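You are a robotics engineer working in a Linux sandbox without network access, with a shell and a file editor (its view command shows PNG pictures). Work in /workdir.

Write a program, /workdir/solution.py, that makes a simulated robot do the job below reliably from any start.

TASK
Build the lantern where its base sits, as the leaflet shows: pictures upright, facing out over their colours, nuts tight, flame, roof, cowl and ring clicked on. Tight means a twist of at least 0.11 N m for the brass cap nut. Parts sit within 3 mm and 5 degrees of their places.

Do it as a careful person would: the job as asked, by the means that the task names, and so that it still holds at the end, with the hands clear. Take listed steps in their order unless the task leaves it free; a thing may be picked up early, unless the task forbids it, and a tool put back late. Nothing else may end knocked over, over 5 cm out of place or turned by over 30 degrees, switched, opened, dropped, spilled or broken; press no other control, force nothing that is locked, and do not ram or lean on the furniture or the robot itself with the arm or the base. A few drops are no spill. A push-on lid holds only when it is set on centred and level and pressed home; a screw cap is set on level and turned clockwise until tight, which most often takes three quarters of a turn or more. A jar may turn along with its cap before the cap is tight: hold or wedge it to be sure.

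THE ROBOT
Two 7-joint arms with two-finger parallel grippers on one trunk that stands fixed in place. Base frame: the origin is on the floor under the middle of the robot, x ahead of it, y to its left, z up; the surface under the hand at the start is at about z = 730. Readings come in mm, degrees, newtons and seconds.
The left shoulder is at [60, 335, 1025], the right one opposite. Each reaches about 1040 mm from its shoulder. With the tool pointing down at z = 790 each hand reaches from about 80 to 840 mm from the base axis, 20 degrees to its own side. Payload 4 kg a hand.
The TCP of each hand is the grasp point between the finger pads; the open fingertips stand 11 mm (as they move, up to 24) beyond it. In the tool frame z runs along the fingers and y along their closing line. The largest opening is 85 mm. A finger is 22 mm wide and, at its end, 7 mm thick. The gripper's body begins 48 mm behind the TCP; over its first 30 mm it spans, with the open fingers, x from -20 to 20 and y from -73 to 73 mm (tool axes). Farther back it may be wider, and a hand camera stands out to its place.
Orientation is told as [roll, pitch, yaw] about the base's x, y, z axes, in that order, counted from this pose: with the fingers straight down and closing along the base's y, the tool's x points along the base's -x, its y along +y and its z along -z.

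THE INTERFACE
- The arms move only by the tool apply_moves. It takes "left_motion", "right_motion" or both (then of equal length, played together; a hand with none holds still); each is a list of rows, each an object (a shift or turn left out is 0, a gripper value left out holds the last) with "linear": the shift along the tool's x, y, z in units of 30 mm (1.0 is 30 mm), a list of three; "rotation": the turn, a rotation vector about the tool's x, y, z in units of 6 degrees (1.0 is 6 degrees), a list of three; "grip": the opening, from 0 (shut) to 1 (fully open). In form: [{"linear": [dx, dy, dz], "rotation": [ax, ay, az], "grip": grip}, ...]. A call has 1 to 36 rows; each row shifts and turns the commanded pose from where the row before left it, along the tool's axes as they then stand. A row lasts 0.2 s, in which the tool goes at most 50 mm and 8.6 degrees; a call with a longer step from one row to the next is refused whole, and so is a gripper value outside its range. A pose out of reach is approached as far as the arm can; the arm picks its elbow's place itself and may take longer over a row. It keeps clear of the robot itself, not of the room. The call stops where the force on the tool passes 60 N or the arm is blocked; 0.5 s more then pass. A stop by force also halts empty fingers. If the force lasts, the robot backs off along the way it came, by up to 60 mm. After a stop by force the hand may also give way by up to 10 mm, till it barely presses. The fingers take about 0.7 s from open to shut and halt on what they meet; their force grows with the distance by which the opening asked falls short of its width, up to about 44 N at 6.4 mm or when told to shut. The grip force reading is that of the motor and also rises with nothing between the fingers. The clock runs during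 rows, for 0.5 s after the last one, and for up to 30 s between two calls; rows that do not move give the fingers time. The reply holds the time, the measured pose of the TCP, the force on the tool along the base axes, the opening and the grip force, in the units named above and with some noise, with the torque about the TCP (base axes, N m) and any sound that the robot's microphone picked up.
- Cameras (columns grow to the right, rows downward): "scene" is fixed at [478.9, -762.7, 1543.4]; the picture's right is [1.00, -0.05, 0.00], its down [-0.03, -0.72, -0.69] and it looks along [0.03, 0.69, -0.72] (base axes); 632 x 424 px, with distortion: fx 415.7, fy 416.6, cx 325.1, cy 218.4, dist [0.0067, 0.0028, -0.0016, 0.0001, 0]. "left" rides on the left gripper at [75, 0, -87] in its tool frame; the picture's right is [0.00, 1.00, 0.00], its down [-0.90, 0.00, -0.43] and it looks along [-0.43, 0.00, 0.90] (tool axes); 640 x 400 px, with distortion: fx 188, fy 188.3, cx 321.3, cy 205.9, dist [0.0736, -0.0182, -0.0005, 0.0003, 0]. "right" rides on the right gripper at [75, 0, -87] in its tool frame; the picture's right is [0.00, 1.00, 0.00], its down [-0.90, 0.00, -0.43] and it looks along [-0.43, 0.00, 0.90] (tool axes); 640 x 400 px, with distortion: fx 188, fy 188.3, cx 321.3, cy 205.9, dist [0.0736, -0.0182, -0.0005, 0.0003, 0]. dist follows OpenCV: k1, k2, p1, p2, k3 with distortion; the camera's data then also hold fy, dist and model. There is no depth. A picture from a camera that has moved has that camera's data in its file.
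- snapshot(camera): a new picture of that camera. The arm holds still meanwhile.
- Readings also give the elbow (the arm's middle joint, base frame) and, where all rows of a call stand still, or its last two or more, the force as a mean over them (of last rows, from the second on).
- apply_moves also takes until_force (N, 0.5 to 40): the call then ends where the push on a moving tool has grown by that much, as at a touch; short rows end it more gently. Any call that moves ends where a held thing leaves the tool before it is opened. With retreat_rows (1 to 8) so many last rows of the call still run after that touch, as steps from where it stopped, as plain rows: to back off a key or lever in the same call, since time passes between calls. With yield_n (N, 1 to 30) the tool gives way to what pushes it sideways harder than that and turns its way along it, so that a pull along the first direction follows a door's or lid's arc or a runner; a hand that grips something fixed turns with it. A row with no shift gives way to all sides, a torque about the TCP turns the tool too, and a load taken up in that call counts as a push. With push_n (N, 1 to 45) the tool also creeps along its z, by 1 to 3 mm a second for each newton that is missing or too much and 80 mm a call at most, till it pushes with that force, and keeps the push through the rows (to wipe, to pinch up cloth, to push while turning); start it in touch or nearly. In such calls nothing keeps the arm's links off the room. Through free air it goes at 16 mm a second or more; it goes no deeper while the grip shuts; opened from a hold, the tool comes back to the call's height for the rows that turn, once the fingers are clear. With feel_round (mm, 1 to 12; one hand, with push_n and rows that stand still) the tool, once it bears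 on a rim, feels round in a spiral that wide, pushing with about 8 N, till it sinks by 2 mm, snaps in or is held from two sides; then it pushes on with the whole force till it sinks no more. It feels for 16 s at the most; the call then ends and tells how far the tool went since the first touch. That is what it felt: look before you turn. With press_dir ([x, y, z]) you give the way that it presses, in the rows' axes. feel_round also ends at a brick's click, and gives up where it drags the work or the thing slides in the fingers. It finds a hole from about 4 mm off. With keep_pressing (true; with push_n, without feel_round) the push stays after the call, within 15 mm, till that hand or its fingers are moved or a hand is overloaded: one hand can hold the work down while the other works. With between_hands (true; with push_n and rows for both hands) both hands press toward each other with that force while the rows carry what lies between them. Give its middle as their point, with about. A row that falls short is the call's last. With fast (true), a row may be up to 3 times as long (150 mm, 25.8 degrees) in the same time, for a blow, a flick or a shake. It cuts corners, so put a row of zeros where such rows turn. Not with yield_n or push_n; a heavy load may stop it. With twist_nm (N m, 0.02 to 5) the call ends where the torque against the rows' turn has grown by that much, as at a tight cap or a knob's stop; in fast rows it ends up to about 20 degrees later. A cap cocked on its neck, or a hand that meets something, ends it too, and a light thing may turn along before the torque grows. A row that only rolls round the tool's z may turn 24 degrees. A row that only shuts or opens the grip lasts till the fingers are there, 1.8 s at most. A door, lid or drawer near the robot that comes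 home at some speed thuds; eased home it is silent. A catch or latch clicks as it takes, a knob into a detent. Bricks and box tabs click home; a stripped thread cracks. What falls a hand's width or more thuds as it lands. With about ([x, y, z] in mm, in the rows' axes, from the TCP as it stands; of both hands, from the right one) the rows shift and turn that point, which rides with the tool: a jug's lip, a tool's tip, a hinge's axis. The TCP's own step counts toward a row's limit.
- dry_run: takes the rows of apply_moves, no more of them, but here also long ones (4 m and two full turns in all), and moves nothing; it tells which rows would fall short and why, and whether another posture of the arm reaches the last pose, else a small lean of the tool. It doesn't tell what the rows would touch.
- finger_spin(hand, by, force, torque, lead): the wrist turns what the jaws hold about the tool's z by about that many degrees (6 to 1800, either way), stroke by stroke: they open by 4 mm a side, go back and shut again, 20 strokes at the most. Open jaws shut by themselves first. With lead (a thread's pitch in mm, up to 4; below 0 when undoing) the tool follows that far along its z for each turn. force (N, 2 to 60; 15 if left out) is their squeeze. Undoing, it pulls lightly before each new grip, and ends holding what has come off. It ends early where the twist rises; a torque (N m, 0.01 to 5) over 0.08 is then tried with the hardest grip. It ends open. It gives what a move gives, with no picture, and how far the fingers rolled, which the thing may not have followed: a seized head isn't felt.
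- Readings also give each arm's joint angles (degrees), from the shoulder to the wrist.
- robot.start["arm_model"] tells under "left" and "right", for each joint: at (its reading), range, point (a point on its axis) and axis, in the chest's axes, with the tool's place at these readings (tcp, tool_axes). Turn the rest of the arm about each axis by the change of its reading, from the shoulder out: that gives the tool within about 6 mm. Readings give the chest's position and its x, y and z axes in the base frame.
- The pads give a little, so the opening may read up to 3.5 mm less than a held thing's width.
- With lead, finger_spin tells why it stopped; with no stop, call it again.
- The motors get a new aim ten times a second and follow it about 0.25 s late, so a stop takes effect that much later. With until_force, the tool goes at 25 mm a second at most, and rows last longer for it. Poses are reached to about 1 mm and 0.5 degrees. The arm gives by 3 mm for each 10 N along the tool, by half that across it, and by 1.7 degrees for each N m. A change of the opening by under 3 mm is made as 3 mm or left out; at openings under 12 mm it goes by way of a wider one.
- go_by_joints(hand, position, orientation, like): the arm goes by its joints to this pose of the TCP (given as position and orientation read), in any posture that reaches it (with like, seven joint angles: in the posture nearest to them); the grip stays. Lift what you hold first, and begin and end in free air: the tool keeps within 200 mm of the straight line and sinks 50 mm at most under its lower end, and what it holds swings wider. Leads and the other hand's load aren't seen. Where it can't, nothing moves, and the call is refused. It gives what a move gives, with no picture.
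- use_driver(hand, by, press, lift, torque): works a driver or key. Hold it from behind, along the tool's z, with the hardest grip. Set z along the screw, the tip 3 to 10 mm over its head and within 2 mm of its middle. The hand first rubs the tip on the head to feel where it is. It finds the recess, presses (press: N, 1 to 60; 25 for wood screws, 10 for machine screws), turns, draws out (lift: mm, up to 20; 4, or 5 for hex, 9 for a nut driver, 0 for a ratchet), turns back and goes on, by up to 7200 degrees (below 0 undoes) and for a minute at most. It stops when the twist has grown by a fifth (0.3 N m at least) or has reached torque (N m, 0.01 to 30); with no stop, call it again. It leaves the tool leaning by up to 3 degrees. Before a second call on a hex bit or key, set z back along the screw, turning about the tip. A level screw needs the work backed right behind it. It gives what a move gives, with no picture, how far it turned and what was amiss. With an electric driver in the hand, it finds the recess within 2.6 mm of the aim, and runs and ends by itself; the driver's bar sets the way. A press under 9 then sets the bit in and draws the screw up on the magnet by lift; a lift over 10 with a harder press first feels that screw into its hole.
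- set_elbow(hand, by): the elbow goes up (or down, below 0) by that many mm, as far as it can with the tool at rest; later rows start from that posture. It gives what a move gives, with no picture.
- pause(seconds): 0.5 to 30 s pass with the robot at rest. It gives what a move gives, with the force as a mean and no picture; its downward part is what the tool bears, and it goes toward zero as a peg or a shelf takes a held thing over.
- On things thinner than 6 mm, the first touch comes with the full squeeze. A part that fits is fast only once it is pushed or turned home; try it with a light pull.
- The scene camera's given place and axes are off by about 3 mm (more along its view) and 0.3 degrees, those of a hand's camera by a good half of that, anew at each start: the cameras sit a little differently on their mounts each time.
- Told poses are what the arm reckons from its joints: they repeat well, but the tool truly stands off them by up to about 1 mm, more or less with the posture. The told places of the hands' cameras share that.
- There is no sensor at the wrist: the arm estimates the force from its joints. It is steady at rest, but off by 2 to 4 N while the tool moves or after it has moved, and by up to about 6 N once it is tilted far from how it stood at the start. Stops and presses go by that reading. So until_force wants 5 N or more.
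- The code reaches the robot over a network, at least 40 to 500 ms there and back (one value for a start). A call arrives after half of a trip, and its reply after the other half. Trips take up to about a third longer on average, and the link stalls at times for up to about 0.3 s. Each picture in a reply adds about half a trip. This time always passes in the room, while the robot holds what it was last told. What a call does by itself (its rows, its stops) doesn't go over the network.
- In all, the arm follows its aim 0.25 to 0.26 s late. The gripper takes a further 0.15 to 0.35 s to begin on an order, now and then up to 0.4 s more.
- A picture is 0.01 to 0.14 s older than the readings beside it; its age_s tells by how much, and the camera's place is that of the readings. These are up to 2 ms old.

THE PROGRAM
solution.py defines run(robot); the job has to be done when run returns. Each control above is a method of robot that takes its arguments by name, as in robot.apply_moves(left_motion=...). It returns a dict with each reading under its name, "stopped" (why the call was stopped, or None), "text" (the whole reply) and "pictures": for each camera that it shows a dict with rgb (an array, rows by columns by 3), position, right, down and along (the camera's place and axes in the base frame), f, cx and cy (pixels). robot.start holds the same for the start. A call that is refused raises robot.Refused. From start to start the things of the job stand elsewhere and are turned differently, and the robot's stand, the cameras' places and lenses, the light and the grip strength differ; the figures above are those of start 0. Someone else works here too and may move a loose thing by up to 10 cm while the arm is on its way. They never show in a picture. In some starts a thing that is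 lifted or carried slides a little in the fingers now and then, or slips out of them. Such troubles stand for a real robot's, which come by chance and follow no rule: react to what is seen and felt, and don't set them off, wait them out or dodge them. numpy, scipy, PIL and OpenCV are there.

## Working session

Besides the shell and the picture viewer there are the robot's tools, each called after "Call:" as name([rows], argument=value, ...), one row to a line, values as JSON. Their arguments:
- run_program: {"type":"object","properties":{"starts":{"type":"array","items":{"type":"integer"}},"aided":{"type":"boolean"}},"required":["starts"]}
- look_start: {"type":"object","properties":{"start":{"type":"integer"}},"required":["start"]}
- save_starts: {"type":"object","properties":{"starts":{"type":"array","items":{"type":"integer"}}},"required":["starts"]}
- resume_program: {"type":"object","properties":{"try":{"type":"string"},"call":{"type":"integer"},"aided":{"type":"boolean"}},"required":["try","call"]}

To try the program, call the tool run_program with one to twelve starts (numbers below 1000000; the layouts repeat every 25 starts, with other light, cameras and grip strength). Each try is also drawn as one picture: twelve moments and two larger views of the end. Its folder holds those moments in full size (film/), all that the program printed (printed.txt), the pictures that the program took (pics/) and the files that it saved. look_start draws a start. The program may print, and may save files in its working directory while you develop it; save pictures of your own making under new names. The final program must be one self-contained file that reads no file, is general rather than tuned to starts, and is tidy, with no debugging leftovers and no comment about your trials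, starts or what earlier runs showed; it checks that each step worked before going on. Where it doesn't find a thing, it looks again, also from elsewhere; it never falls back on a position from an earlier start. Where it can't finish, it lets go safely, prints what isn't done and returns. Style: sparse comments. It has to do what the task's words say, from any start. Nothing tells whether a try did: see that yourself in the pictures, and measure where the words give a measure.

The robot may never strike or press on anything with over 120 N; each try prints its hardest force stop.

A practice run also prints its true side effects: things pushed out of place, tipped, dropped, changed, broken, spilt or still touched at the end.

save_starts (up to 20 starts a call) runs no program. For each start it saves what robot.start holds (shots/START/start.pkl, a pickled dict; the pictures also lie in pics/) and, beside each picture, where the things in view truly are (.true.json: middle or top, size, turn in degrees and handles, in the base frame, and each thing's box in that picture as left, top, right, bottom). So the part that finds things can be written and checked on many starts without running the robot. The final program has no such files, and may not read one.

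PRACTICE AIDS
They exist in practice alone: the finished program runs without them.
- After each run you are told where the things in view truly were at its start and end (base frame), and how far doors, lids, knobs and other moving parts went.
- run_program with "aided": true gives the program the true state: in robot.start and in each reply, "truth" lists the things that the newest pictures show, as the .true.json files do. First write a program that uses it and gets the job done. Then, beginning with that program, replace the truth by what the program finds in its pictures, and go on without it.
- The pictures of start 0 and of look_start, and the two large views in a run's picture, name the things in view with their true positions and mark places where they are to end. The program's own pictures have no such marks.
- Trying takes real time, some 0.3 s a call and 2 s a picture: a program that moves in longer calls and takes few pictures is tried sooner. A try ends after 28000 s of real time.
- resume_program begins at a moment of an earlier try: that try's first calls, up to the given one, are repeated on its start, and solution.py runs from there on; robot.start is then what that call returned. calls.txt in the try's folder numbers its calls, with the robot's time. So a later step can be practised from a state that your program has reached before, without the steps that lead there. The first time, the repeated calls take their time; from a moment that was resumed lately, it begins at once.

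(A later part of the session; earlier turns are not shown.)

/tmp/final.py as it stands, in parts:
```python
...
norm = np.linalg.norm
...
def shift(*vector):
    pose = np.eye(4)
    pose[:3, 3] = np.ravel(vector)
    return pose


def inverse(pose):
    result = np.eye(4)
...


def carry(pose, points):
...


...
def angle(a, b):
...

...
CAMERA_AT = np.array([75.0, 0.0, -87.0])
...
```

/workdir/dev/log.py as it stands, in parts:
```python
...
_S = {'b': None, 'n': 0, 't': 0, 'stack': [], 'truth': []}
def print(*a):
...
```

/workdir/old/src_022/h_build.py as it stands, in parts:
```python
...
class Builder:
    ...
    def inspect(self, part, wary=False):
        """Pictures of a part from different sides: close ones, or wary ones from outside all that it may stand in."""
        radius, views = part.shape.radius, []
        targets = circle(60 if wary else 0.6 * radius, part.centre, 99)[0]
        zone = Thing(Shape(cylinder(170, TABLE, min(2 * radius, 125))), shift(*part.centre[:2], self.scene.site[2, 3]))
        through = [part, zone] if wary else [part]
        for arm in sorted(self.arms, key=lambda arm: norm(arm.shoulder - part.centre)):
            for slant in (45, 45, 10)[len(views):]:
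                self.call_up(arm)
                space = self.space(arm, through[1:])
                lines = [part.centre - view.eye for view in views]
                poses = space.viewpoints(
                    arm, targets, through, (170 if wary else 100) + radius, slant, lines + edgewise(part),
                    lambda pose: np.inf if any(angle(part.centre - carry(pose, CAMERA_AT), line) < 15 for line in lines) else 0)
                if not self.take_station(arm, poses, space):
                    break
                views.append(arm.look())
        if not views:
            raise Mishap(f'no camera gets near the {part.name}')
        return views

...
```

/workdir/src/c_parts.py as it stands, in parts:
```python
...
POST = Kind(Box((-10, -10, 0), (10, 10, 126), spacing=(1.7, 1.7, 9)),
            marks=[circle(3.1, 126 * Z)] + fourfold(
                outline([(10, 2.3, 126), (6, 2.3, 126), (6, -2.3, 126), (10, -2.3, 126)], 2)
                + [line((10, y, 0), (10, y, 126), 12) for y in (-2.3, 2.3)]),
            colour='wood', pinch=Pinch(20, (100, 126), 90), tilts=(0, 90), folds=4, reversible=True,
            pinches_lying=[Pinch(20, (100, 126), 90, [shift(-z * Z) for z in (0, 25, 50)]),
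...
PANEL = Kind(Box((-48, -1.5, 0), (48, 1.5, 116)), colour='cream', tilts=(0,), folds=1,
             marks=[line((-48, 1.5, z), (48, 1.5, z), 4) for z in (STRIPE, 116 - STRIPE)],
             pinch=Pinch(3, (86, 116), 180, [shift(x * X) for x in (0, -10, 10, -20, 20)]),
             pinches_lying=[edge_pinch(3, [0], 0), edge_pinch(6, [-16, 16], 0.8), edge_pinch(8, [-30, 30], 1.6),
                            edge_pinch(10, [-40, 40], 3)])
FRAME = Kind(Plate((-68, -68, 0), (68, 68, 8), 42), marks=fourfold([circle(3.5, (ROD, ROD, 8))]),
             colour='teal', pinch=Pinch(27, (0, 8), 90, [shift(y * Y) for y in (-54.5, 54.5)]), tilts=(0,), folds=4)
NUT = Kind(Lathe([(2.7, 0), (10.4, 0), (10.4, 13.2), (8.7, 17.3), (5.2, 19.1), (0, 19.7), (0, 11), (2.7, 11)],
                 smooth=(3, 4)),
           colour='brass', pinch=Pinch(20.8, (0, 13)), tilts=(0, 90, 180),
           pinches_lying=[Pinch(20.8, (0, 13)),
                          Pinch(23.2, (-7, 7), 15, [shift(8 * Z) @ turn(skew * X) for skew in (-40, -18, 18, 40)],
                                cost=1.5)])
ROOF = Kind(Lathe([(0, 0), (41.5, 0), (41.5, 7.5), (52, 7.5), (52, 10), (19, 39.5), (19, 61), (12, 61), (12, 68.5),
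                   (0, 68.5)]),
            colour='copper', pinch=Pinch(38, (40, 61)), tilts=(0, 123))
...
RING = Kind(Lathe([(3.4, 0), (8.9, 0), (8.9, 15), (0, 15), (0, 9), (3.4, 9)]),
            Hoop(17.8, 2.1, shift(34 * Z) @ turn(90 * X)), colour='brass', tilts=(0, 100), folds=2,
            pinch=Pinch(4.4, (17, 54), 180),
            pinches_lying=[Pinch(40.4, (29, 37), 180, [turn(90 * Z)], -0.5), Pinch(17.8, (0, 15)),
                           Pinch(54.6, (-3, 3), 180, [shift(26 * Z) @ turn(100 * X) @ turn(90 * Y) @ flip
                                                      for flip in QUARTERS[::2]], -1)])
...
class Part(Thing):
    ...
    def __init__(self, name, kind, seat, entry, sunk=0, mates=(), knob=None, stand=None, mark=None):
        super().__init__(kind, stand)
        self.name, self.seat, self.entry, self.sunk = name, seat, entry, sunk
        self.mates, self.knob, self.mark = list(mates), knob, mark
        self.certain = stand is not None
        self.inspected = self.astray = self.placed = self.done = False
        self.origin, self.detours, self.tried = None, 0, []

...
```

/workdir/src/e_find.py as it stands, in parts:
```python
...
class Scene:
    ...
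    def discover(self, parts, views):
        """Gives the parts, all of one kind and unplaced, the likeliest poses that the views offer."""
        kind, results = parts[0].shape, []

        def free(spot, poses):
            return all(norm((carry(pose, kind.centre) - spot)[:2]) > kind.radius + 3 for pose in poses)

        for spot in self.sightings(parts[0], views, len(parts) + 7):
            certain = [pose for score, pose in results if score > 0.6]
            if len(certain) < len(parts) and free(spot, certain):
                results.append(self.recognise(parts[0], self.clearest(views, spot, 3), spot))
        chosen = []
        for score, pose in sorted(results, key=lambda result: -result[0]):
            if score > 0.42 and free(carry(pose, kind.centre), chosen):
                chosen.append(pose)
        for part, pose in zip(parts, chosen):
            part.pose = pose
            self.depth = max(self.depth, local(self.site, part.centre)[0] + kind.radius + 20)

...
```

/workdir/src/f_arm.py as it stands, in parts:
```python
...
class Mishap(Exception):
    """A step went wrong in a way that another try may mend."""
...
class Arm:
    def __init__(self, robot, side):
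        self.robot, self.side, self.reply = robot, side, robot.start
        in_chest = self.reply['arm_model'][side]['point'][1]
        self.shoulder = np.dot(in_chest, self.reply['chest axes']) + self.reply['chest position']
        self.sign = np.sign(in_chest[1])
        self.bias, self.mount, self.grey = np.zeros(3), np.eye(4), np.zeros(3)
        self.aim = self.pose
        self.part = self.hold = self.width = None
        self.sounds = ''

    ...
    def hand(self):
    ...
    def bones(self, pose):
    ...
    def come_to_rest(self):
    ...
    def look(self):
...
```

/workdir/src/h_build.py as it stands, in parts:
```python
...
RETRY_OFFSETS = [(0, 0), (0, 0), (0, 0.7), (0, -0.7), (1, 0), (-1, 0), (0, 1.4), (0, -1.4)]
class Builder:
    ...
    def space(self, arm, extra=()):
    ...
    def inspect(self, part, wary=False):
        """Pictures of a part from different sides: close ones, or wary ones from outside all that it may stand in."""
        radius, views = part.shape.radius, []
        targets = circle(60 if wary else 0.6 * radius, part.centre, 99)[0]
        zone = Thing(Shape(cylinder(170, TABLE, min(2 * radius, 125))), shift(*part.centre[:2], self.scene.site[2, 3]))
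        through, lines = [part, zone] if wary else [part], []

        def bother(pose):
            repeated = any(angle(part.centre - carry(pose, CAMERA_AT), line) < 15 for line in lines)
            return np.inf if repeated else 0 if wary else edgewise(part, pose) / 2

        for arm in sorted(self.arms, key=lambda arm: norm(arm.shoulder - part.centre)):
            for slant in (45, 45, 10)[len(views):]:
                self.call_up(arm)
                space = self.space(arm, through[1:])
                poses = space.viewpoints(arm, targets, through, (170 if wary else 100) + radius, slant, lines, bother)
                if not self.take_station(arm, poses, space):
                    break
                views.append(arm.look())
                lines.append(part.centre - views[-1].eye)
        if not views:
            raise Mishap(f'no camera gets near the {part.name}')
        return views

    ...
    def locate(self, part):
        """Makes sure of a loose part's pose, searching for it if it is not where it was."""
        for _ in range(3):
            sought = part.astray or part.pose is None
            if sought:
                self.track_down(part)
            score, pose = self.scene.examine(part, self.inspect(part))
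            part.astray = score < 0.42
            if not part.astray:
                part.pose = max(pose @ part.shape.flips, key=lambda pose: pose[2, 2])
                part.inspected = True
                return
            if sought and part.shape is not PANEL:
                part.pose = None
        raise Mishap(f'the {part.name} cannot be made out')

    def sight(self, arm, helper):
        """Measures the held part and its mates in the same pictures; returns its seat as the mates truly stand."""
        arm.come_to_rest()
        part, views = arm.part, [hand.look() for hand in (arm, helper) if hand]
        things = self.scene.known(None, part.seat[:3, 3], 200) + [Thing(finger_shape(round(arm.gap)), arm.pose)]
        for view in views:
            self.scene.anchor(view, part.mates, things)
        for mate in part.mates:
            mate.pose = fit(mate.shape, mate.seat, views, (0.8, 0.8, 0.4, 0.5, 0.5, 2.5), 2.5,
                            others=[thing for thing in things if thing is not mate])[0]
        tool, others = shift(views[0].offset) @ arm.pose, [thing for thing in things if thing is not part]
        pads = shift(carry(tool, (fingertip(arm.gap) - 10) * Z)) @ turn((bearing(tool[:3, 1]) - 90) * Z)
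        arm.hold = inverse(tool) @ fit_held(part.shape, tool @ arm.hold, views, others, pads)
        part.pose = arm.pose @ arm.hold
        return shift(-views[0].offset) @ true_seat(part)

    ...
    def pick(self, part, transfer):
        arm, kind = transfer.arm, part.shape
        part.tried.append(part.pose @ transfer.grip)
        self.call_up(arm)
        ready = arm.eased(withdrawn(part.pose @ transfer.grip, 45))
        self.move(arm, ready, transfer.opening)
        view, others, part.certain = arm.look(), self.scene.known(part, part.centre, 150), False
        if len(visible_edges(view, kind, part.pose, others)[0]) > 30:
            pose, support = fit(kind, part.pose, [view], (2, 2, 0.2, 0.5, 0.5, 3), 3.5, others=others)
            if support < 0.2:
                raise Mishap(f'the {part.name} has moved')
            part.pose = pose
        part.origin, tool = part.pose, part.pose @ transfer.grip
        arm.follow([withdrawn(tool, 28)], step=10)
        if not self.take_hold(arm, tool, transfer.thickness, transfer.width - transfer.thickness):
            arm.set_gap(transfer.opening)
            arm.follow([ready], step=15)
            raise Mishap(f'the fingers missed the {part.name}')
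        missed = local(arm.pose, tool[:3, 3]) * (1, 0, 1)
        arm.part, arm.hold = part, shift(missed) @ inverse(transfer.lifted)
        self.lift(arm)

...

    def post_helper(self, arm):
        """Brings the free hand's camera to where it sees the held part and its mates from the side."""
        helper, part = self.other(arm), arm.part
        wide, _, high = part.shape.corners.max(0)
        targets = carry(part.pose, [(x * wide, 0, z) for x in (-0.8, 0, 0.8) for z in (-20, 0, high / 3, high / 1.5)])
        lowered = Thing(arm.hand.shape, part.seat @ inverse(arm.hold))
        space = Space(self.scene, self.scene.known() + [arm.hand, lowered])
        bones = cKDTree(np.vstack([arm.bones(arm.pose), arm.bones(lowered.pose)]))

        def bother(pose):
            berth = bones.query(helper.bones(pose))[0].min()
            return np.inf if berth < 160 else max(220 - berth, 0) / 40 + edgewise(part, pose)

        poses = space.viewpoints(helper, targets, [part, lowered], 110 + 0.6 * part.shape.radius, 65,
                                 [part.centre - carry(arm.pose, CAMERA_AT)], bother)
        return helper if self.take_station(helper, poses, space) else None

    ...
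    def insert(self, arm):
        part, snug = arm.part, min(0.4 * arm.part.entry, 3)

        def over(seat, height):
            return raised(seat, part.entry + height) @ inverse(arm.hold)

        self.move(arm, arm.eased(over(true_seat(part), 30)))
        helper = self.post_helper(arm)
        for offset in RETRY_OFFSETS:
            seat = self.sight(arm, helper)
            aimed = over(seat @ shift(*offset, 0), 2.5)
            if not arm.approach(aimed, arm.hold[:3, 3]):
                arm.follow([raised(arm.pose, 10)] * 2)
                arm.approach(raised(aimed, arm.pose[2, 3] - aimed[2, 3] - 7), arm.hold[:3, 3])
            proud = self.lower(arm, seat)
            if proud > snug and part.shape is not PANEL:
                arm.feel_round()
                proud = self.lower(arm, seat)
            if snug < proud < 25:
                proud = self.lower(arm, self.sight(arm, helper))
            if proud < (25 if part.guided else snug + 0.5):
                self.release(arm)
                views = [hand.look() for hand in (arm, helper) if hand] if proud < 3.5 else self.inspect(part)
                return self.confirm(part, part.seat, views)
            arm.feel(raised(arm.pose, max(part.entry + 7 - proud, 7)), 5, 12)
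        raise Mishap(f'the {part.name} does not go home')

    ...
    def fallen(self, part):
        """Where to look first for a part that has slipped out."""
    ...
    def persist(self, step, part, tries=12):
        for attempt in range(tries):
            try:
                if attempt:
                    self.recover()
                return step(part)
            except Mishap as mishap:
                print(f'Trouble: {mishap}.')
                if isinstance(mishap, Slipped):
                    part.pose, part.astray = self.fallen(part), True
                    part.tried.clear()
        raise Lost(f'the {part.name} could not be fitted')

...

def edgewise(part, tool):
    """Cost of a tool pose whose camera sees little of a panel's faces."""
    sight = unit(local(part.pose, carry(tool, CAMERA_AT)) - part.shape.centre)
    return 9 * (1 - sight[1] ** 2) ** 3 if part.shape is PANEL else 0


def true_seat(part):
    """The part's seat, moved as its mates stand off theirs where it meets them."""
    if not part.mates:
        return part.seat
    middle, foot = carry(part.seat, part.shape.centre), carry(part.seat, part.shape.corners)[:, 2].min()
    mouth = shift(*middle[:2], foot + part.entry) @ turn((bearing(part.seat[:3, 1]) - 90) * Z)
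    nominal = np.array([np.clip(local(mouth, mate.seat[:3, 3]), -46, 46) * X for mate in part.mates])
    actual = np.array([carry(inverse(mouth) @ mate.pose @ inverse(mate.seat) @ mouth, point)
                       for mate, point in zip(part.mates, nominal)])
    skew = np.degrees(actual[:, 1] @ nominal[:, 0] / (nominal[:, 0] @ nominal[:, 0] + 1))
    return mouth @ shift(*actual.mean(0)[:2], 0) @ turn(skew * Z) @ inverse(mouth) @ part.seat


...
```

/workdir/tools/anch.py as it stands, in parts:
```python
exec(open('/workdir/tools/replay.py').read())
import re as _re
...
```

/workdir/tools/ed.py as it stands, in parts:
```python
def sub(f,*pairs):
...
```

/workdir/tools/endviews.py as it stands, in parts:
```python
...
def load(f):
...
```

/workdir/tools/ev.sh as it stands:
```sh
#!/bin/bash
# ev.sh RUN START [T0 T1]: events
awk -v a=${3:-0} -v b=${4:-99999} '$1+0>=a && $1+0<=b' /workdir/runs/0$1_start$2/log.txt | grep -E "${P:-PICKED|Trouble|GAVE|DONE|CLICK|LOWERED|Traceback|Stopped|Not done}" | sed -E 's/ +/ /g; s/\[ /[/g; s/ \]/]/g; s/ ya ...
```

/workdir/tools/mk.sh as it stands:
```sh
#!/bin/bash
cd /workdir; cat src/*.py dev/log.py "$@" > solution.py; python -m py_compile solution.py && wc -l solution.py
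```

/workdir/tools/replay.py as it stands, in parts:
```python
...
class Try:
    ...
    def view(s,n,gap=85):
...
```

View /tmp/m.png

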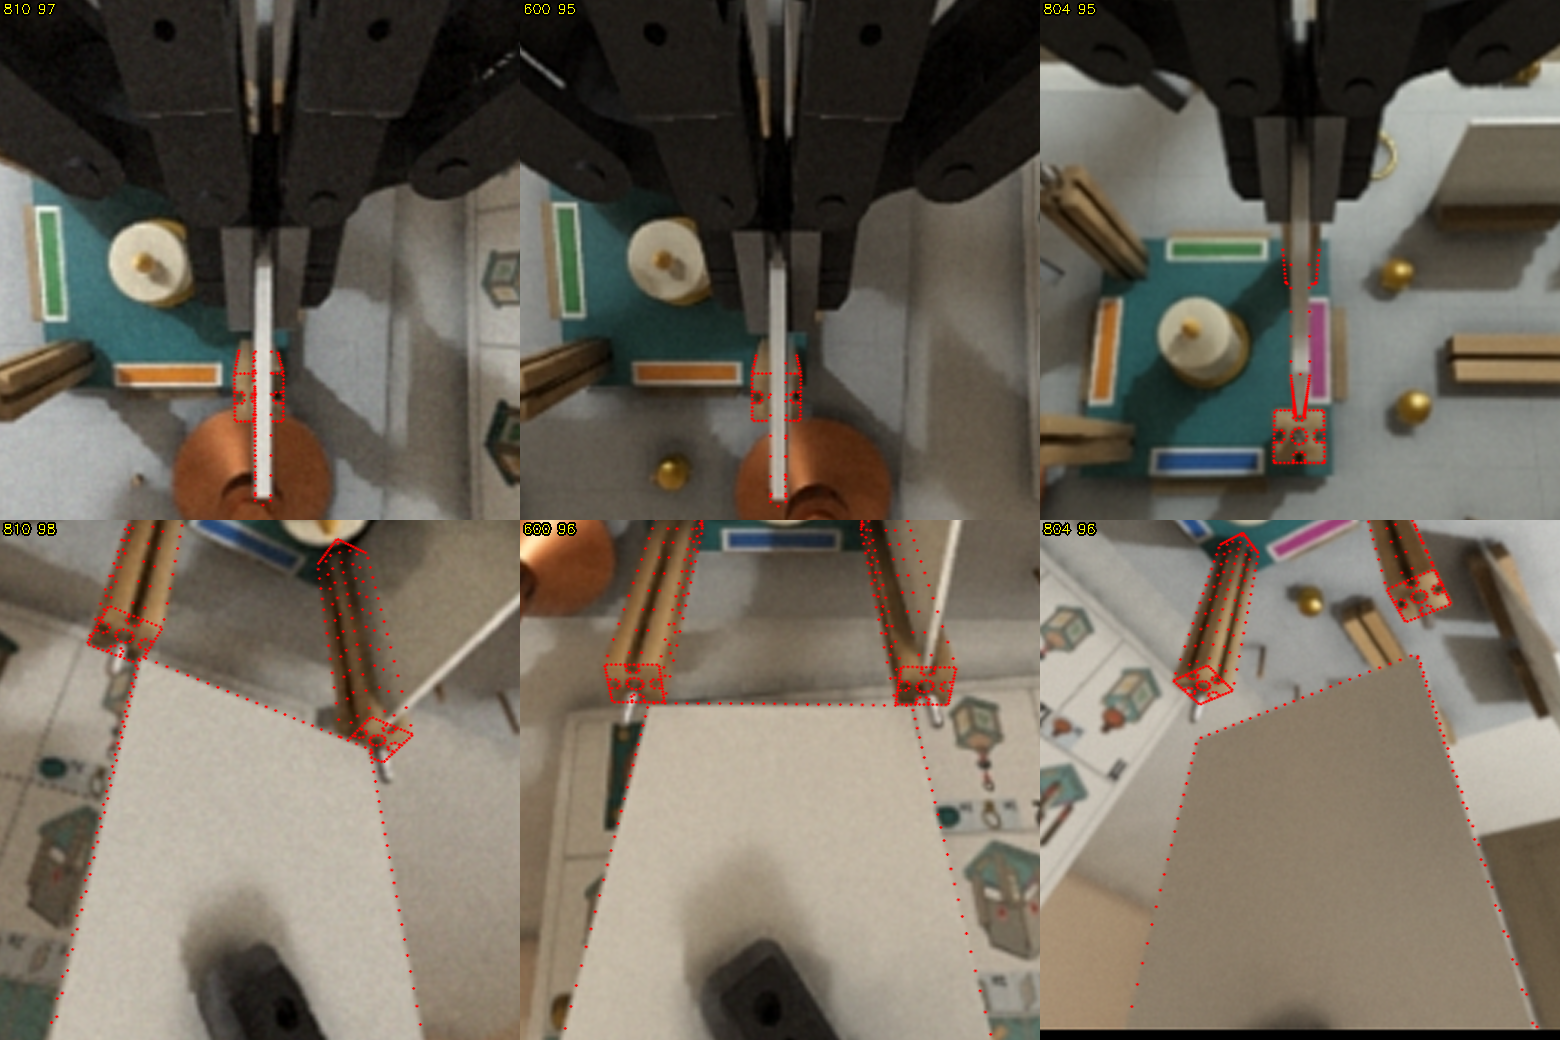

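```bash
cd /workdir && cat tools/ed.py && cat > /tmp/e.py <<'E'
import sys; sys.path.insert(0,'/workdir/tools')
from ed import *
H='/workdir/src/h_build.py'
def rep(f,a,b):
    s=open(f).read(); assert s.count(a)==1,(s.count(a),a); open(f,'w').write(s.replace(a,b))
rep(H,'''    def sight(self, arm, helper):
        """Measures the held part and its mates in the same pictures; returns its seat as the mates truly stand."""
        arm.come_to_rest()
        part, views = arm.part, [hand.look() for hand in (arm, helper) if hand]
''','''    def sight(self, arm, helper, afresh=False):
        """Measures the held part and its mates in the same pictures; returns its seat as the mates truly stand.

        Afresh, it adds a picture from elsewhere and sets the earlier measurements aside.
        """
        arm.come_to_rest()
        part, views = arm.part, [hand.look() for hand in (arm, helper) if hand]
        if afresh and helper and self.post_helper(arm, views[1:]):
            arm.come_to_rest()
            views.append(helper.look())
            arm.hold = arm.first_hold
''')
rep(H,'''        arm.part, arm.hold = part, shift(missed) @ inverse(transfer.lifted)
''','''        arm.part = part
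        arm.hold = arm.first_hold = shift(missed) @ inverse(transfer.lifted)
''')
rep(H,'''    def post_helper(self, arm):
        """Brings the free hand's camera to where it sees the held part and its mates from the side."""
''','''    def post_helper(self, arm, views=()):
        """Brings the free hand's camera to where it sees the held part and its mates from a side new to the views."""
''')
rep(H,'''            berth = bones.query(helper.bones(pose))[0].min()
            return np.inf if berth < 160 else max(220 - berth, 0) / 40 + edgewise(part, pose)
''','''            berth = bones.query(helper.bones(pose))[0].min()
            if berth < 160 or novelty(part, pose, views) < 30:
                return np.inf
            return max(220 - berth, 0) / 40 + edgewise(part, pose)
''')
rep(H,'''        through, lines = [part, zone] if wary else [part], []

        def bother(pose):
            repeated = any(angle(part.centre - carry(pose, CAMERA_AT), line) < 15 for line in lines)
            return np.inf if repeated else 0 if wary else edgewise(part, pose) / 2
''','''        through = [part, zone] if wary else [part]

        def bother(pose):
            return np.inf if novelty(part, pose, views) < 15 else 0 if wary else edgewise(part, pose) / 2
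''')
rep(H,'''                space = self.space(arm, through[1:])
''','''                space, lines = self.space(arm, through[1:]), [part.centre - view.eye for view in views]
''')
rep(H,'''                lines.append(part.centre - views[-1].eye)
''','')
rep(H,'''def edgewise(part, tool):''','''def novelty(part, tool, views):
    """Angle at the part between the camera of a tool pose and the nearest of the views."""
    return min((angle(carry(tool, CAMERA_AT) - part.centre, view.eye - part.centre) for view in views), default=180)


def edgewise(part, tool):''')
rep(H,'''        for offset in RETRY_OFFSETS:
            seat = self.sight(arm, helper)
''','''        for attempt, offset in enumerate(RETRY_OFFSETS):
            seat = self.sight(arm, helper, afresh=attempt > 0)
''')
rep(H,'''    skew = np.degrees(actual[:, 1] @ nominal[:, 0] / (nominal[:, 0] @ nominal[:, 0] + 1))
''','''    levers = nominal[:, 0] - nominal[:, 0].mean()
    skew = np.degrees(actual[:, 1] @ levers / (levers @ levers + 1))
''')
rep(H,'''            if sought and part.shape is not PANEL:
                part.pose = None
''','''            if sought and part.shape is not PANEL:
                part.refuted.append(part.pose)
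                part.pose = None
''')
rep(H,'''                    part.pose, part.astray = self.fallen(part), True
                    part.tried.clear()
''','''                    part.pose, part.astray, part.tried, part.refuted = self.fallen(part), True, [], []
''')
rep('/workdir/src/c_parts.py','''        self.origin, self.detours, self.tried = None, 0, []''','''        self.origin, self.detours, self.tried, self.refuted = None, 0, [], []''')
rep('/workdir/src/f_arm.py','''self.part = self.hold = self.width = None''','''self.part = self.hold = self.first_hold = self.width = None''')
F='/workdir/src/e_find.py'
rep(F,'''        kind, results = parts[0].shape, []

        def free(spot, poses):
            return all(norm((carry(pose, kind.centre) - spot)[:2]) > kind.radius + 3 for pose in poses)
''','''        kind, refuted, results = parts[0].shape, parts[0].refuted, []

        def free(spot, poses):
            return all(norm((carry(pose, kind.centre) - spot)[:2]) > kind.radius + 3 for pose in poses + refuted)
''')
E
python /tmp/e.py; grep -h "SIGHT.*TRUE" runs/02[2-6]*/log.txt runs/01[6-9]*/log.txt | head -3;  python - <<'E'
import pickle,glob
for f in glob.glob('/workdir/runs/022_start501/v/90.pkl'):
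    for t in pickle.load(open(f,'rb'))['truth'] or []:
        if 'panel' in t['name']: print(t)
E
```

```text
def sub(f,*pairs):
    f='/workdir/'+f; s=open(f).read()
    for a,b in zip(pairs[::2],pairs[1::2]):
        assert s.count(a)==1,(s.count(a),a)
        s=s.replace(a,b)
    open(f,'w').write(s)
def between(f,a,b,new):
    "replace from the start of a up to the start of b (None: end of file)"
    f='/workdir/'+f; s=open(f).read(); assert s.count(a)==1,(s.count(a),a)
    i=s.index(a); j=len(s) if b is None else s.index(b,i+1)
    open(f,'w').write(s[:i]+new+s[j:])
 272.8 SIGHT post part [716.7 -80.3 925.5] t0.0@88 seat [715.8 -80.2 750.5] t0.0@0 yaw -89.9/-89.9 TRUE-est [-0.7  0.2  0.5] tilt 1/0.0 yaw 180.0
 333.6 SIGHT post part [715.7  29.5 925.5] t0.4@153 seat [716.2  29.4 750.3] t0.0@0 yaw 0.1/0.1 TRUE-est [-0.2  0.2  0.5] tilt 0/0.4 yaw -90.0
 405.4 SIGHT post part [604.7 -80.6 925.1] t0.4@29 seat [606.2 -80.4 750.6] t0.0@0 yaw -89.9/-89.9 TRUE-est [-0.  -0.6 -0.1] tilt 0/0.4 yaw -180.0
{'name': 'leaf panel', 'centre': [665.0, 180.0, 797.0], 'size': [96.0, 3.0, 116.0], 'yaw': -90.0, 'tilt': 0, 'foot_top_z': [739.0, 855.0]}
{'name': 'sun panel', 'centre': [560.0, 65.0, 797.0], 'size': [96.0, 3.0, 116.0], 'yaw': -90.0, 'tilt': 0, 'foot_top_z': [739.0, 855.0]}
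{'name': 'wave panel', 'centre': [560.0, 180.0, 797.0], 'size': [96.0, 3.0, 116.0], 'yaw': -90.0, 'tilt': 0, 'foot_top_z': [739.0, 855.0]}
{'name': 'flower panel', 'centre': [665.0, 65.0, 797.0], 'size': [96.0, 3.0, 116.0], 'yaw': -90.0, 'tilt': 0, 'foot_top_z': [739.0, 855.0]}
```

```bash
cd /workdir && cat > /tmp/e.py <<'E'
import sys; sys.path.insert(0,'/workdir/tools')
from ed import *
sub('src/e_find.py','''        def free(spot, poses):
            return all(norm((carry(pose, kind.centre) - spot)[:2]) > kind.radius + 3 for pose in poses + refuted)
''','''        def near(spot, poses):
            return sum(norm((carry(pose, kind.centre) - spot)[:2]) < kind.radius + 3 for pose in poses)

        def free(spot, taken):
            return not near(spot, taken) and near(spot, parts[0].refuted) < 2
''','kind, refuted, results = parts[0].shape, parts[0].refuted, []','kind, results = parts[0].shape, []')
E
python /tmp/e.py
cat > exp/x28.py <<'E'


# experiment: every sighting afresh; each kind is put back once
_sight0 = Builder.sight
_backs = set()
def _sight1(self, arm, helper, afresh=None):
    seat = _sight0(self, arm, helper, afresh is not None)
    if _START % 2 == 0 and arm.part.shape in (PANEL, POST, FRAME, NUT, RING, ROOF) and 'recover' not in _S['stack'] and 'put_down' not in _S['stack']:
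        key = arm.part.name
        if key not in _backs and key[:3] not in ('sun', 'lea'):
            _backs.add(key)
            raise Mishap('TEST put back')
    return seat
Builder.sight = _sight1
LIMIT = 4500
E
tools/mk.sh exp/x28.py; OMP_NUM_THREADS=1 python tools/smoke.py 8 | grep -v strain | tail -8; awk 'length>120' src/*.py
```

```text
2310 solution.py
1015.7     r post_helper 26  [500.7 230.  811.4] [ -0.  75. 180.] F [0 0 0] M [0, 0, 0] g 85.0 0 q [1 1 1 1 1 1 1]
1016.7     l sight 1  [560.  226.  895.5] [  0.  36. -90.] F [0 0 0] M [0, 0, 0] g 3 0 q [1 1 1 1 1 1 1]
1016.7     look 116 l recover/put_down/insert/sight
1016.7     look 117 r recover/put_down/insert/sight
1020.4     r post_helper 12  [485.2 186.8 863.5] [  -0.   60. -150.] F [0 0 0] M [0, 0, 0] g 85.0 0 q [1 1 1 1 1 1 1]
1021.4     l sight 1  [560.  226.  895.5] [  0.  36. -90.] F [0 0 0] M [0, 0, 0] g 3 0 q [1 1 1 1 1 1 1]
20
sim 2239 calls 838 pics 243
```

Call:
run_program(starts=[800,810,600,805], aided=true)

```text
start 800: the program ran to its end; ended at 3577 s after 1573 calls; force stops 0; side effects: none; picture: runs/028_start800/film.png
truly, at the start (base frame, mm): candle cup middle [473.0, -390.0, 750.0], turned 27.0 degrees; candle body middle [605.0, -315.0, 759.0], turned 180.0 degrees; battery middle [612.0, -425.0, 743.0], turned 1.0 degrees; grooved post middle [760.0, 310.0, 802.0], turned -90.0 degrees; grooved post middle [760.0, 250.0, 802.0], turned -90.0 degrees; grooved post middle [760.0, 190.0, 802.0], turned -90.0 degrees; grooved post middle [760.0, 130.0, 802.0], turned -90.0 degrees; leaf panel middle [665.0, 280.0, 797.0], turned -90.0 degrees; sun panel middle [560.0, 165.0, 797.0], turned -90.0 degrees; wave panel middle [560.0, 280.0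, 797.0], turned -90.0 degrees; flower panel middle [665.0, 165.0, 797.0], turned -90.0 degrees; top frame middle [715.0, -310.0, 755.0], turned -90.0 degrees; flame top middle [500.0, -310.0, 758.0], turned 18.0 degrees; brass cap nut middle [821.0, 60.0, 740.0], turned -74.0 degrees; brass cap nut middle [515.0, 256.0, 749.0], turned -169.0 degrees; brass cap nut middle [473.0, 157.0, 749.0], turned 22.0 degrees
truly, at the end (base frame, mm): grooved post middle [605.0, 30.0, 814.0], turned -90.0 degrees; grooved post middle [606.0, -80.0, 814.0], turned -180.0 degrees; grooved post middle [715.0, 31.0, 814.0], turned -91.0 degrees; leaf panel middle [606.0, -24.0, 817.0], turned -90.0 degrees; sun panel middle [660.0, -80.0, 817.0], turned 0.0 degrees; flower panel middle [661.0, 31.0, 817.0], turned -179.0 degrees; top frame middle [661.0, -25.0, 881.0], turned -90.0 degrees; brass cap nut middle [605.0, -80.0, 895.0], turned -178.0 degrees; brass cap nut middle [715.0, 30.0, 895.0], turned -89.0 degrees; brass cap nut middle [715.0, -80.0, 895.0], turned 103.0 degrees; brass cap nut middle [605.0, 30.0, 895.0], turned 78.0 degrees; lantern roof middle [661.0, -25.0, 913.0], turned -167.0 degrees; chimney cowl middle [661.0, -25.0, 953.0], turned -152.0 degrees; carrying ring middle [661.0, -25.0, 986.0], turned 90.0 degrees; box of coloured card middle [495.0, -830.0, 769.0], turned 180.0 degrees; stapler arm middle [248.0, -850.0, 798.0], turned to -0.0 degrees (shut 0.0, open 9.0)
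truly, parts that move: stapler arm turns from 0 (shut) to 9 (open) degrees: -0 at the start, -0 to -0 on the way, -0 at the end

start 810: the program ran to its end; ended at 3778 s after 1634 calls; force stops 0; side effects: none; picture: runs/028_start810/film.png
truly, at the start (base frame, mm): candle cup middle [529.0, -228.0, 750.0], turned 3.0 degrees; candle body middle [606.0, -356.0, 759.0], turned -155.0 degrees; battery middle [585.0, -487.0, 755.0], turned 155.0 degrees; grooved post middle [760.0, 310.0, 802.0], turned -90.0 degrees; grooved post middle [760.0, 250.0, 802.0], turned -90.0 degrees; grooved post middle [760.0, 190.0, 802.0], turned -90.0 degrees; grooved post middle [760.0, 130.0, 802.0], turned -90.0 degrees; leaf panel middle [665.0, 280.0, 797.0], turned -90.0 degrees; sun panel middle [560.0, 165.0, 797.0], turned -90.0 degrees; wave panel middle [560.0, 280.0, 797.0], turned -90.0 degrees; flower panel middle [665.0, 165.0, 797.0], turned -90.0 degrees; top frame middle [715.0, -310.0, 755.0], turned -90.0 degrees; flame top middle [469.0, -263.0, 758.0], turned -11.0 degrees; brass cap nut middle [500.0, -25.0, 749.0], turned 86.0 degrees; brass cap nut middle [837.0, 118.0, 740.0], turned 178.0 degrees; brass cap nut middle [445.0, 132.0, 740.0], turned 161.0 degrees
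truly, at the end (base frame, mm): grooved post middle [606.0, 31.0, 814.0], turned -91.0 degrees; grooved post middle [606.0, -80.0, 814.0], turned 180.0 degrees; grooved post middle [716.0, 31.0, 814.0], turned -90.0 degrees; leaf panel middle [606.0, -24.0, 817.0], turned -90.0 degrees; sun panel middle [662.0, -79.0, 817.0], turned 0.0 degrees; flower panel middle [660.0, 31.0, 817.0], turned 180.0 degrees; top frame middle [660.0, -23.0, 881.0], turned -90.0 degrees; brass cap nut middle [606.0, -79.0, 895.0], turned 175.0 degrees; brass cap nut middle [606.0, 31.0, 895.0], turned -48.0 degrees; brass cap nut middle [716.0, 31.0, 895.0], turned -144.0 degrees; lantern roof middle [660.0, -23.0, 913.0], turned -157.0 degrees; chimney cowl middle [660.0, -23.0, 953.0], turned -7.0 degrees; carrying ring middle [660.0, -23.0, 986.0], turned -90.0 degrees; box of coloured card middle [495.0, -830.0, 769.0], turned 180.0 degrees; stapler arm middle [248.0, -850.0, 798.0], turned to -0.0 degrees (shut 0.0, open 9.0)
truly, parts that move: stapler arm turns from 0 (shut) to 9 (open) degrees: -0 at the start, -0 to -0 on the way, -0 at the end

start 600: the program ran to its end; ended at 4173 s after 1823 calls; force stops 0; side effects: lantern board is still touched; lantern ring is still touched; picture: runs/028_start600/film.png
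truly, at the start (base frame, mm): candle cup middle [473.0, -390.0, 750.0], turned 27.0 degrees; candle body middle [605.0, -315.0, 759.0], turned 180.0 degrees; battery middle [612.0, -425.0, 743.0], turned 1.0 degrees; grooved post middle [760.0, 310.0, 802.0], turned -90.0 degrees; grooved post middle [760.0, 250.0, 802.0], turned -90.0 degrees; grooved post middle [760.0, 190.0, 802.0], turned -90.0 degrees; grooved post middle [760.0, 130.0, 802.0], turned -90.0 degrees; leaf panel middle [665.0, 280.0, 797.0], turned -90.0 degrees; sun panel middle [560.0, 165.0, 797.0], turned -90.0 degrees; wave panel middle [560.0, 280.0, 797.0], turned -90.0 degrees; flower panel middle [665.0, 165.0, 797.0], turned -90.0 degrees; top frame middle [715.0, -310.0, 755.0], turned -90.0 degrees; flame top middle [500.0, -310.0, 758.0], turned 18.0 degrees; brass cap nut middle [821.0, 60.0, 740.0], turned -74.0 degrees; brass cap nut middle [515.0, 256.0, 749.0], turned -169.0 degrees; brass cap nut middle [473.0, 157.0, 749.0], turned 22.0 degrees
truly, at the end (base frame, mm): grooved post middle [604.0, 30.0, 814.0], turned -90.0 degrees; grooved post middle [605.0, -80.0, 814.0], turned -180.0 degrees; grooved post middle [715.0, 30.0, 814.0], turned -89.0 degrees; leaf panel middle [605.0, -25.0, 817.0], turned -90.0 degrees; sun panel middle [660.0, -80.0, 817.0], turned 0.0 degrees; flower panel middle [660.0, 30.0, 817.0], turned -180.0 degrees; top frame middle [661.0, -25.0, 881.0], turned -90.0 degrees; brass cap nut middle [605.0, -80.0, 895.0], turned 142.0 degrees; brass cap nut middle [715.0, 31.0, 895.0], turned 10.0 degrees; brass cap nut middle [605.0, 30.0, 895.0], turned 76.0 degrees; lantern roof middle [661.0, -25.0, 913.0], turned -160.0 degrees; chimney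 cowl middle [661.0, -25.0, 953.0], turned -148.0 degrees; carrying ring middle [515.0, 70.0, 773.0], turned 118.0 degrees; grey project board middle [630.0, -25.0, 752.0], turned -90.0 degrees; lantern base middle [660.0, -25.0, 817.0], turned -90.0 degrees; box of coloured card middle [495.0, -830.0, 769.0], turned 180.0 degrees
GUARD

start 805: the program ran to its end; ended at 447 s after 252 calls; force stops 0; side effects: none; picture: runs/028_start805/film.png
truly, at the start (base frame, mm): candle cup middle [627.0, -89.0, 750.0], turned -179.0 degrees; candle body middle [606.0, -411.0, 750.0], turned -41.0 degrees; battery middle [583.0, -332.0, 764.0], turned 110.0 degrees; grooved post middle [760.0, 360.0, 802.0], turned -90.0 degrees; grooved post middle [760.0, 300.0, 802.0], turned -90.0 degrees; grooved post middle [760.0, 240.0, 802.0], turned -90.0 degrees; grooved post middle [760.0, 180.0, 802.0], turned -90.0 degrees; leaf panel middle [665.0, 330.0, 797.0], turned -90.0 degrees; sun panel middle [560.0, 215.0, 797.0], turned -90.0 degrees; wave panel middle [560.0, 330.0, 797.0], turned -90.0 degrees; flower panel middle [665.0, 215.0, 797.0], turned -90.0 degrees; top frame middle [715.0, -260.0, 755.0], turned -90.0 degrees; flame top middle [475.0, -324.0, 758.0], turned -50.0 degrees; brass cap nut middle [468.0, 180.0, 749.0], turned -35.0 degrees; brass cap nut middle [516.0, 149.0, 749.0], turned 77.0 degrees; brass cap nut middle [483.0, 330.0, 749.0], turned 25.0 degrees
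truly, at the end (base frame, mm): candle cup middle [660.0, 24.0, 762.0], turned -168.0 degrees; candle body middle [659.0, 23.0, 775.0], turned 10.0 degrees; battery middle [659.0, 22.0, 784.0], turned 113.0 degrees; grooved post middle [760.0, 360.0, 802.0], turned -90.0 degrees; grooved post middle [760.0, 300.0, 802.0], turned -90.0 degrees; grooved post middle [760.0, 240.0, 802.0], turned -90.0 degrees; grooved post middle [760.0, 180.0, 802.0], turned -90.0 degrees; leaf panel middle [665.0, 330.0, 797.0], turned -90.0 degrees; sun panel middle [560.0, 215.0, 797.0], turned -90.0 degrees; wave panel middle [560.0, 330.0, 797.0], turned -90.0 degrees; flower panel middle [665.0, 215.0, 797.0], turned -90.0 degrees; top frame middle [715.0, -260.0, 755.0], turned -90.0 degrees; flame top middle [475.0, -325.0, 758.0], turned -50.0 degrees; brass cap nut middle [468.0, 180.0, 749.0], turned -35.0 degrees; brass cap nut middle [516.0, 149.0, 749.0], turned 77.0 degrees; brass cap nut middle [483.0, 330.0, 749.0], turned 25.0 degrees
GAVE UP flame top
```

```bash
cd /workdir; tail -22 runs/028_start805/log.txt | cut -c1-200; for s in 800 810 600; do echo == $s; P='Trouble|GAVE|LOWERED' tools/ev.sh 28 $s | sed -E 's/ T \[.*//; s/LOWERED //; s/proud //; s/Trouble: //; s/ panel//' | awk '{$1=int($1); printf "%s; ", $0}'; echo; done; tail -5 runs/028_start600/log.txt | cut -c1-200; grep DONE runs/028_start600/log.txt | tail -1
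```

```text
 424.7 SHORT left recover/park/move 6 r arm; short by 24.0 mm and 0.0 degrees; no clear posture reaches the last pose from here; it does with the tool turned by [15.0, -26.0, 0.0] degrees about the ba
 424.7 SHORT left recover/park/move 10 r arm; short by 10.0 mm and 7.0 degrees; no clear posture reaches the last pose from here; it does with the tool turned by [2.0, -12.0, -8.0] degrees about the b
 424.7 SHORT left recover/park/move 10 arm; short by 122.0 mm and 0.0 degrees; no clear posture reaches the last pose from here; it does with the tool turned by [14.0, -27.0, -2.0] degrees about the b
 426.9     l move 14  [578.2 -23.8 997.9] [   0.    60.1 -149.9] F [ 0.2 -4.5 -0.7] M [0.42, -0.17, 0.3] g 85.3 0.0 q [ 93  66  78  78  -7  52 -73] left hand out of reach, approached as far as the arm
 427.9     l recover 11 {'until_force': 15} [578.2 -23.8 997.9] [   0.    60.1 -149.9] F [ 0.2 -4.5 -0.7] M [0.42, -0.16, 0.31] g 85.3 0.1 q [ 93  66  78  78  -7  52 -73] left hand out of reach, appro
 427.9 Trouble: the left arm was held up.
 427.9 GAVE UP flame top the flame top could not be fitted
 427.9 SHORT left recover/park/move 22 fall short: row 5, 6, 7, 8, 9, 10, 11, 12 (row 5: the arm would meet the robot's body; short by 29.0 mm and 3.0 degrees; another posture of the arm reaches the l
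 427.9 SHORT left recover/park/move 6 r arm; short by 24.0 mm and 0.0 degrees; no clear posture reaches the last pose from here; it does with the tool turned by [15.0, -26.0, 0.0] degrees about the ba
 427.9 SHORT left recover/park/move 10 r arm; short by 10.0 mm and 7.0 degrees; no clear posture reaches the last pose from here; it does with the tool turned by [2.0, -12.0, -8.0] degrees about the b
 427.9 SHORT left recover/park/move 10 arm; short by 122.0 mm and 0.0 degrees; no clear posture reaches the last pose from here; it does with the tool turned by [14.0, -27.0, -2.0] degrees about the b
 430.2     l move 14  [578.2 -23.8 997.9] [   0.    60.1 -149.9] F [ 0.3 -4.4 -0.7] M [0.42, -0.16, 0.3] g 85.3 0.1 q [ 93  66  78  78  -7  52 -73] left hand out of reach, approached as far as the arm
 431.1     l recover 11 {'until_force': 15} [578.2 -23.8 997.9] [   0.    60.1 -149.9] F [ 0.3 -4.4 -0.7] M [0.41, -0.15, 0.3] g 85.3 0.0 q [ 93  66  78  78  -7  52 -73] left hand out of reach, approa
 431.1 recover failed the left arm was held up
 432.0     l  1  [578.2 -23.8 997.9] [   0.    60.1 -149.9] F [ 0.3 -4.4 -0.7] M [0.41, -0.15, 0.3] g 85.3 0.1 q [ 93  66  78  78  -7  52 -73]
 433.7     l  1  [ 577.7  -23.1 1000. ] [   0.    60.1 -149.9] F [ 1.8 -2.8 -1.8] M [0.39, -0.11, 0.24] g 85.3 0.0 q [ 94  71  87  78 -20  54 -63]
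 435.0     r  1  [662.9  25.4 868.5] [   0.     5.9 -130. ] F [-0.6  2.9  0.5] M [-0.43, -0.1, -0.1] g 48.0 0.0 q [ 22  62 -27  41  23  75  11]
 436.3     r  4  [662.5  25.5 955.7] [  -0.1    5.9 -130. ] F [0.1 2.7 0.2] M [-0.41, -0.01, -0.04] g 48.0 0.1 q [ 24  60 -27  28  22  89  14] right hand out of reach, approached as far as the arm can
 436.3 Stopped: the right arm was held up.
 441.3     l move 20  [449.2 525.7 999.9] [  0.   0. 180.] F [-0.6 -4.1 -0.5] M [0.5, -0.11, 0.1] g 85.3 0.1 q [ 12  26  58  93 -23  74  50]
 446.5     r move 21  [ 448.3 -525.1 1000.2] [   0.1    0.2 -179.7] F [0.2 2.1 0.8] M [-0.24, 0.11, -0.06] g 48.0 0.0 q [-40  21 -18  91   7  69  20]
 446.5 Not done: flame top, post, post, post, post, flower panel, wave panel, sun panel, leaf panel, top frame, cap nut, cap nut, cap nut, cap nut, roof, cowl, ring.
== 800
227 candle cup 1.1; 299 candle body 0.3; 435 battery -0.2; 567 flame top 2.1; 570 the left hand has no clear way.; 642 TEST put back.; 686 post 0.8; 760 post 1.2; 814 post 0.7; 869 post 0.5; 930 post 0.5; 981 TEST put back.; 1026 flower 1.2; 1029 the flower is not seen in its seat.; 1127 flower 1.2; 1172 TEST put back.; 1227 wave 0.6; 1309 wave -0.0; 1365 sun 0.4; 1424 leaf 0.8; 1465 TEST put back.; 1562 top frame 0.8; 1636 TEST put back.; 1721 cap nut 0.1; 1982 the cap nut slipped out.; 2066 cap nut 0.8; 2074 the robot refused a move: it found no way there; nothing moved.; 2465 cap nut 0.1; 2757 cap nut -0.1; 3033 TEST put back.; 3147 roof 1.6; 3249 cowl 1.7; 3335 the fingers missed the ring.; 3453 TEST put back.; 3542 ring 1.1; 
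== 810
265 candle cup 0.6; 356 candle body 0.5; 437 battery -0.2; 570 flame top 1.7; 638 TEST put back.; 685 post 0.1; 765 post 0.1; 822 post 0.5; 881 post -0.2; 943 post 0.4; 986 TEST put back.; 1028 flower 20.5; 1033 flower 20.4; 1055 flower 0.1; 1119 flower 1.2; 1169 TEST put back.; 1212 wave 19.9; 1217 wave 19.9; 1236 wave 19.7; 1240 wave 20.6; 1259 wave 20.1; 1264 wave 20.0; 1287 wave 0.2; 1358 wave 1.2; 1419 sun 0.0; 1479 leaf 0.6; 1525 TEST put back.; 1613 top frame -0.2; 1813 TEST put back.; 1945 cap nut 0.3; 2235 cap nut -0.3; 2559 cap nut 0.1; 2845 cap nut 0.7; 3125 TEST put back.; 3230 roof 1.6; 3336 cowl 2.3; 3624 TEST put back.; 3739 ring 1.5; 
== 600
263 candle cup 0.5; 364 candle body 0.9; 516 battery -0.2; 670 flame top 12.4; 692 flame top 1.4; 737 TEST put back.; 784 post 0.6; 856 post 0.6; 918 post 0.1; 983 post 0.3; 1050 post 0.2; 1108 TEST put back.; 1153 flower 20.0; 1158 flower 20.9; 1179 flower 20.4; 1185 flower 19.5; 1206 flower 20.1; 1212 flower 20.1; 1233 flower 20.1; 1239 flower 19.7; 1259 flower 19.8; 1265 flower 19.8; 1285 flower 19.8; 1291 flower 19.7; 1312 flower 19.8; 1318 flower 19.6; 1339 flower 19.9; 1344 flower 19.9; 1345 the flower does not go home.; 1382 flower 20.1; 1389 flower 19.9; 1410 flower 19.9; 1416 flower 20.0; 1437 flower 20.1; 1443 flower 20.1; 1464 flower 20.0; 1471 flower 19.7; 1492 flower 19.7; 1497 flower 19.7; 1518 flower 19.7; 1523 flower 19.9; 1544 flower 19.8; 1550 flower 19.9; 1572 flower 19.9; 1578 flower 19.6; 1580 the flower does not go home.; 1616 flower 20.1; 1623 flower 19.9; 1645 flower 19.8; 1650 flower 19.9; 1672 flower 20.1; 1677 flower 20.1; 1699 flower 20.1; 1705 flower 19.6; 1726 flower 20.0; 1731 flower 20.1; 1752 flower 19.8; 1758 flower 19.9; 1784 flower -0.2; 1868 flower 0.3; 1921 TEST put back.;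 1968 wave 19.5; 1974 wave 19.7; 1997 wave -0.1; 2090 wave 0.6; 2155 sun 0.3; 2212 leaf 117.9; 2242 leaf -0.1; 2287 TEST put back.; 2398 top frame 0.4; 2462 TEST put back.; 2561 cap nut 0.2; 2855 cap nut 0.9; 3252 cap nut -0.2; 3535 cap nut 0.1; 3828 TEST put back.; 3941 roof 1.8; 4053 cowl 1.8; 
4162.7     l lift 5  [458.2  16.1 809.5] [ -6.4 -49.1  48.1] F [-0.5  0.6 -1.5] M [0.28, -0.05, -0.18] g 17.9 43.7 q [ 59  54 -10  93  61  70  27]
4162.7 PICKED ring left cost 6.5 width 17.8 open 35.8 lean 49->63 
4169.0     l move 25  [496.4  63.5 801.8] [   0.4   63.  -159.7] F [ 1.3  2.5 -2.3] M [0.19, -0.01, -0.36] g 17.9 43.9 q [  81   60   24  115   84   43 -170]
4171.4     l put_down 8 {'until_force': 7} [497.2  64.  764. ] [   0.3   63.  -159.8] F [ 1.6  2.7 -1.6] M [0.13, 0.33, -0.31] g 17.9 43.9 q [  80   65   23  113   86   42 -174]
4173.2     l put_down 5 {'until_force': 7} [496.7  63.4 760.1] [   0.3   63.1 -159.8] F [ 1.2  2.9 -1.3] M [0.15, 0.12, -0.42] g 17.9 44.0 q [  80   66   23  113   86   42 -175]
4107.1 DONE cowl real 6935 
```

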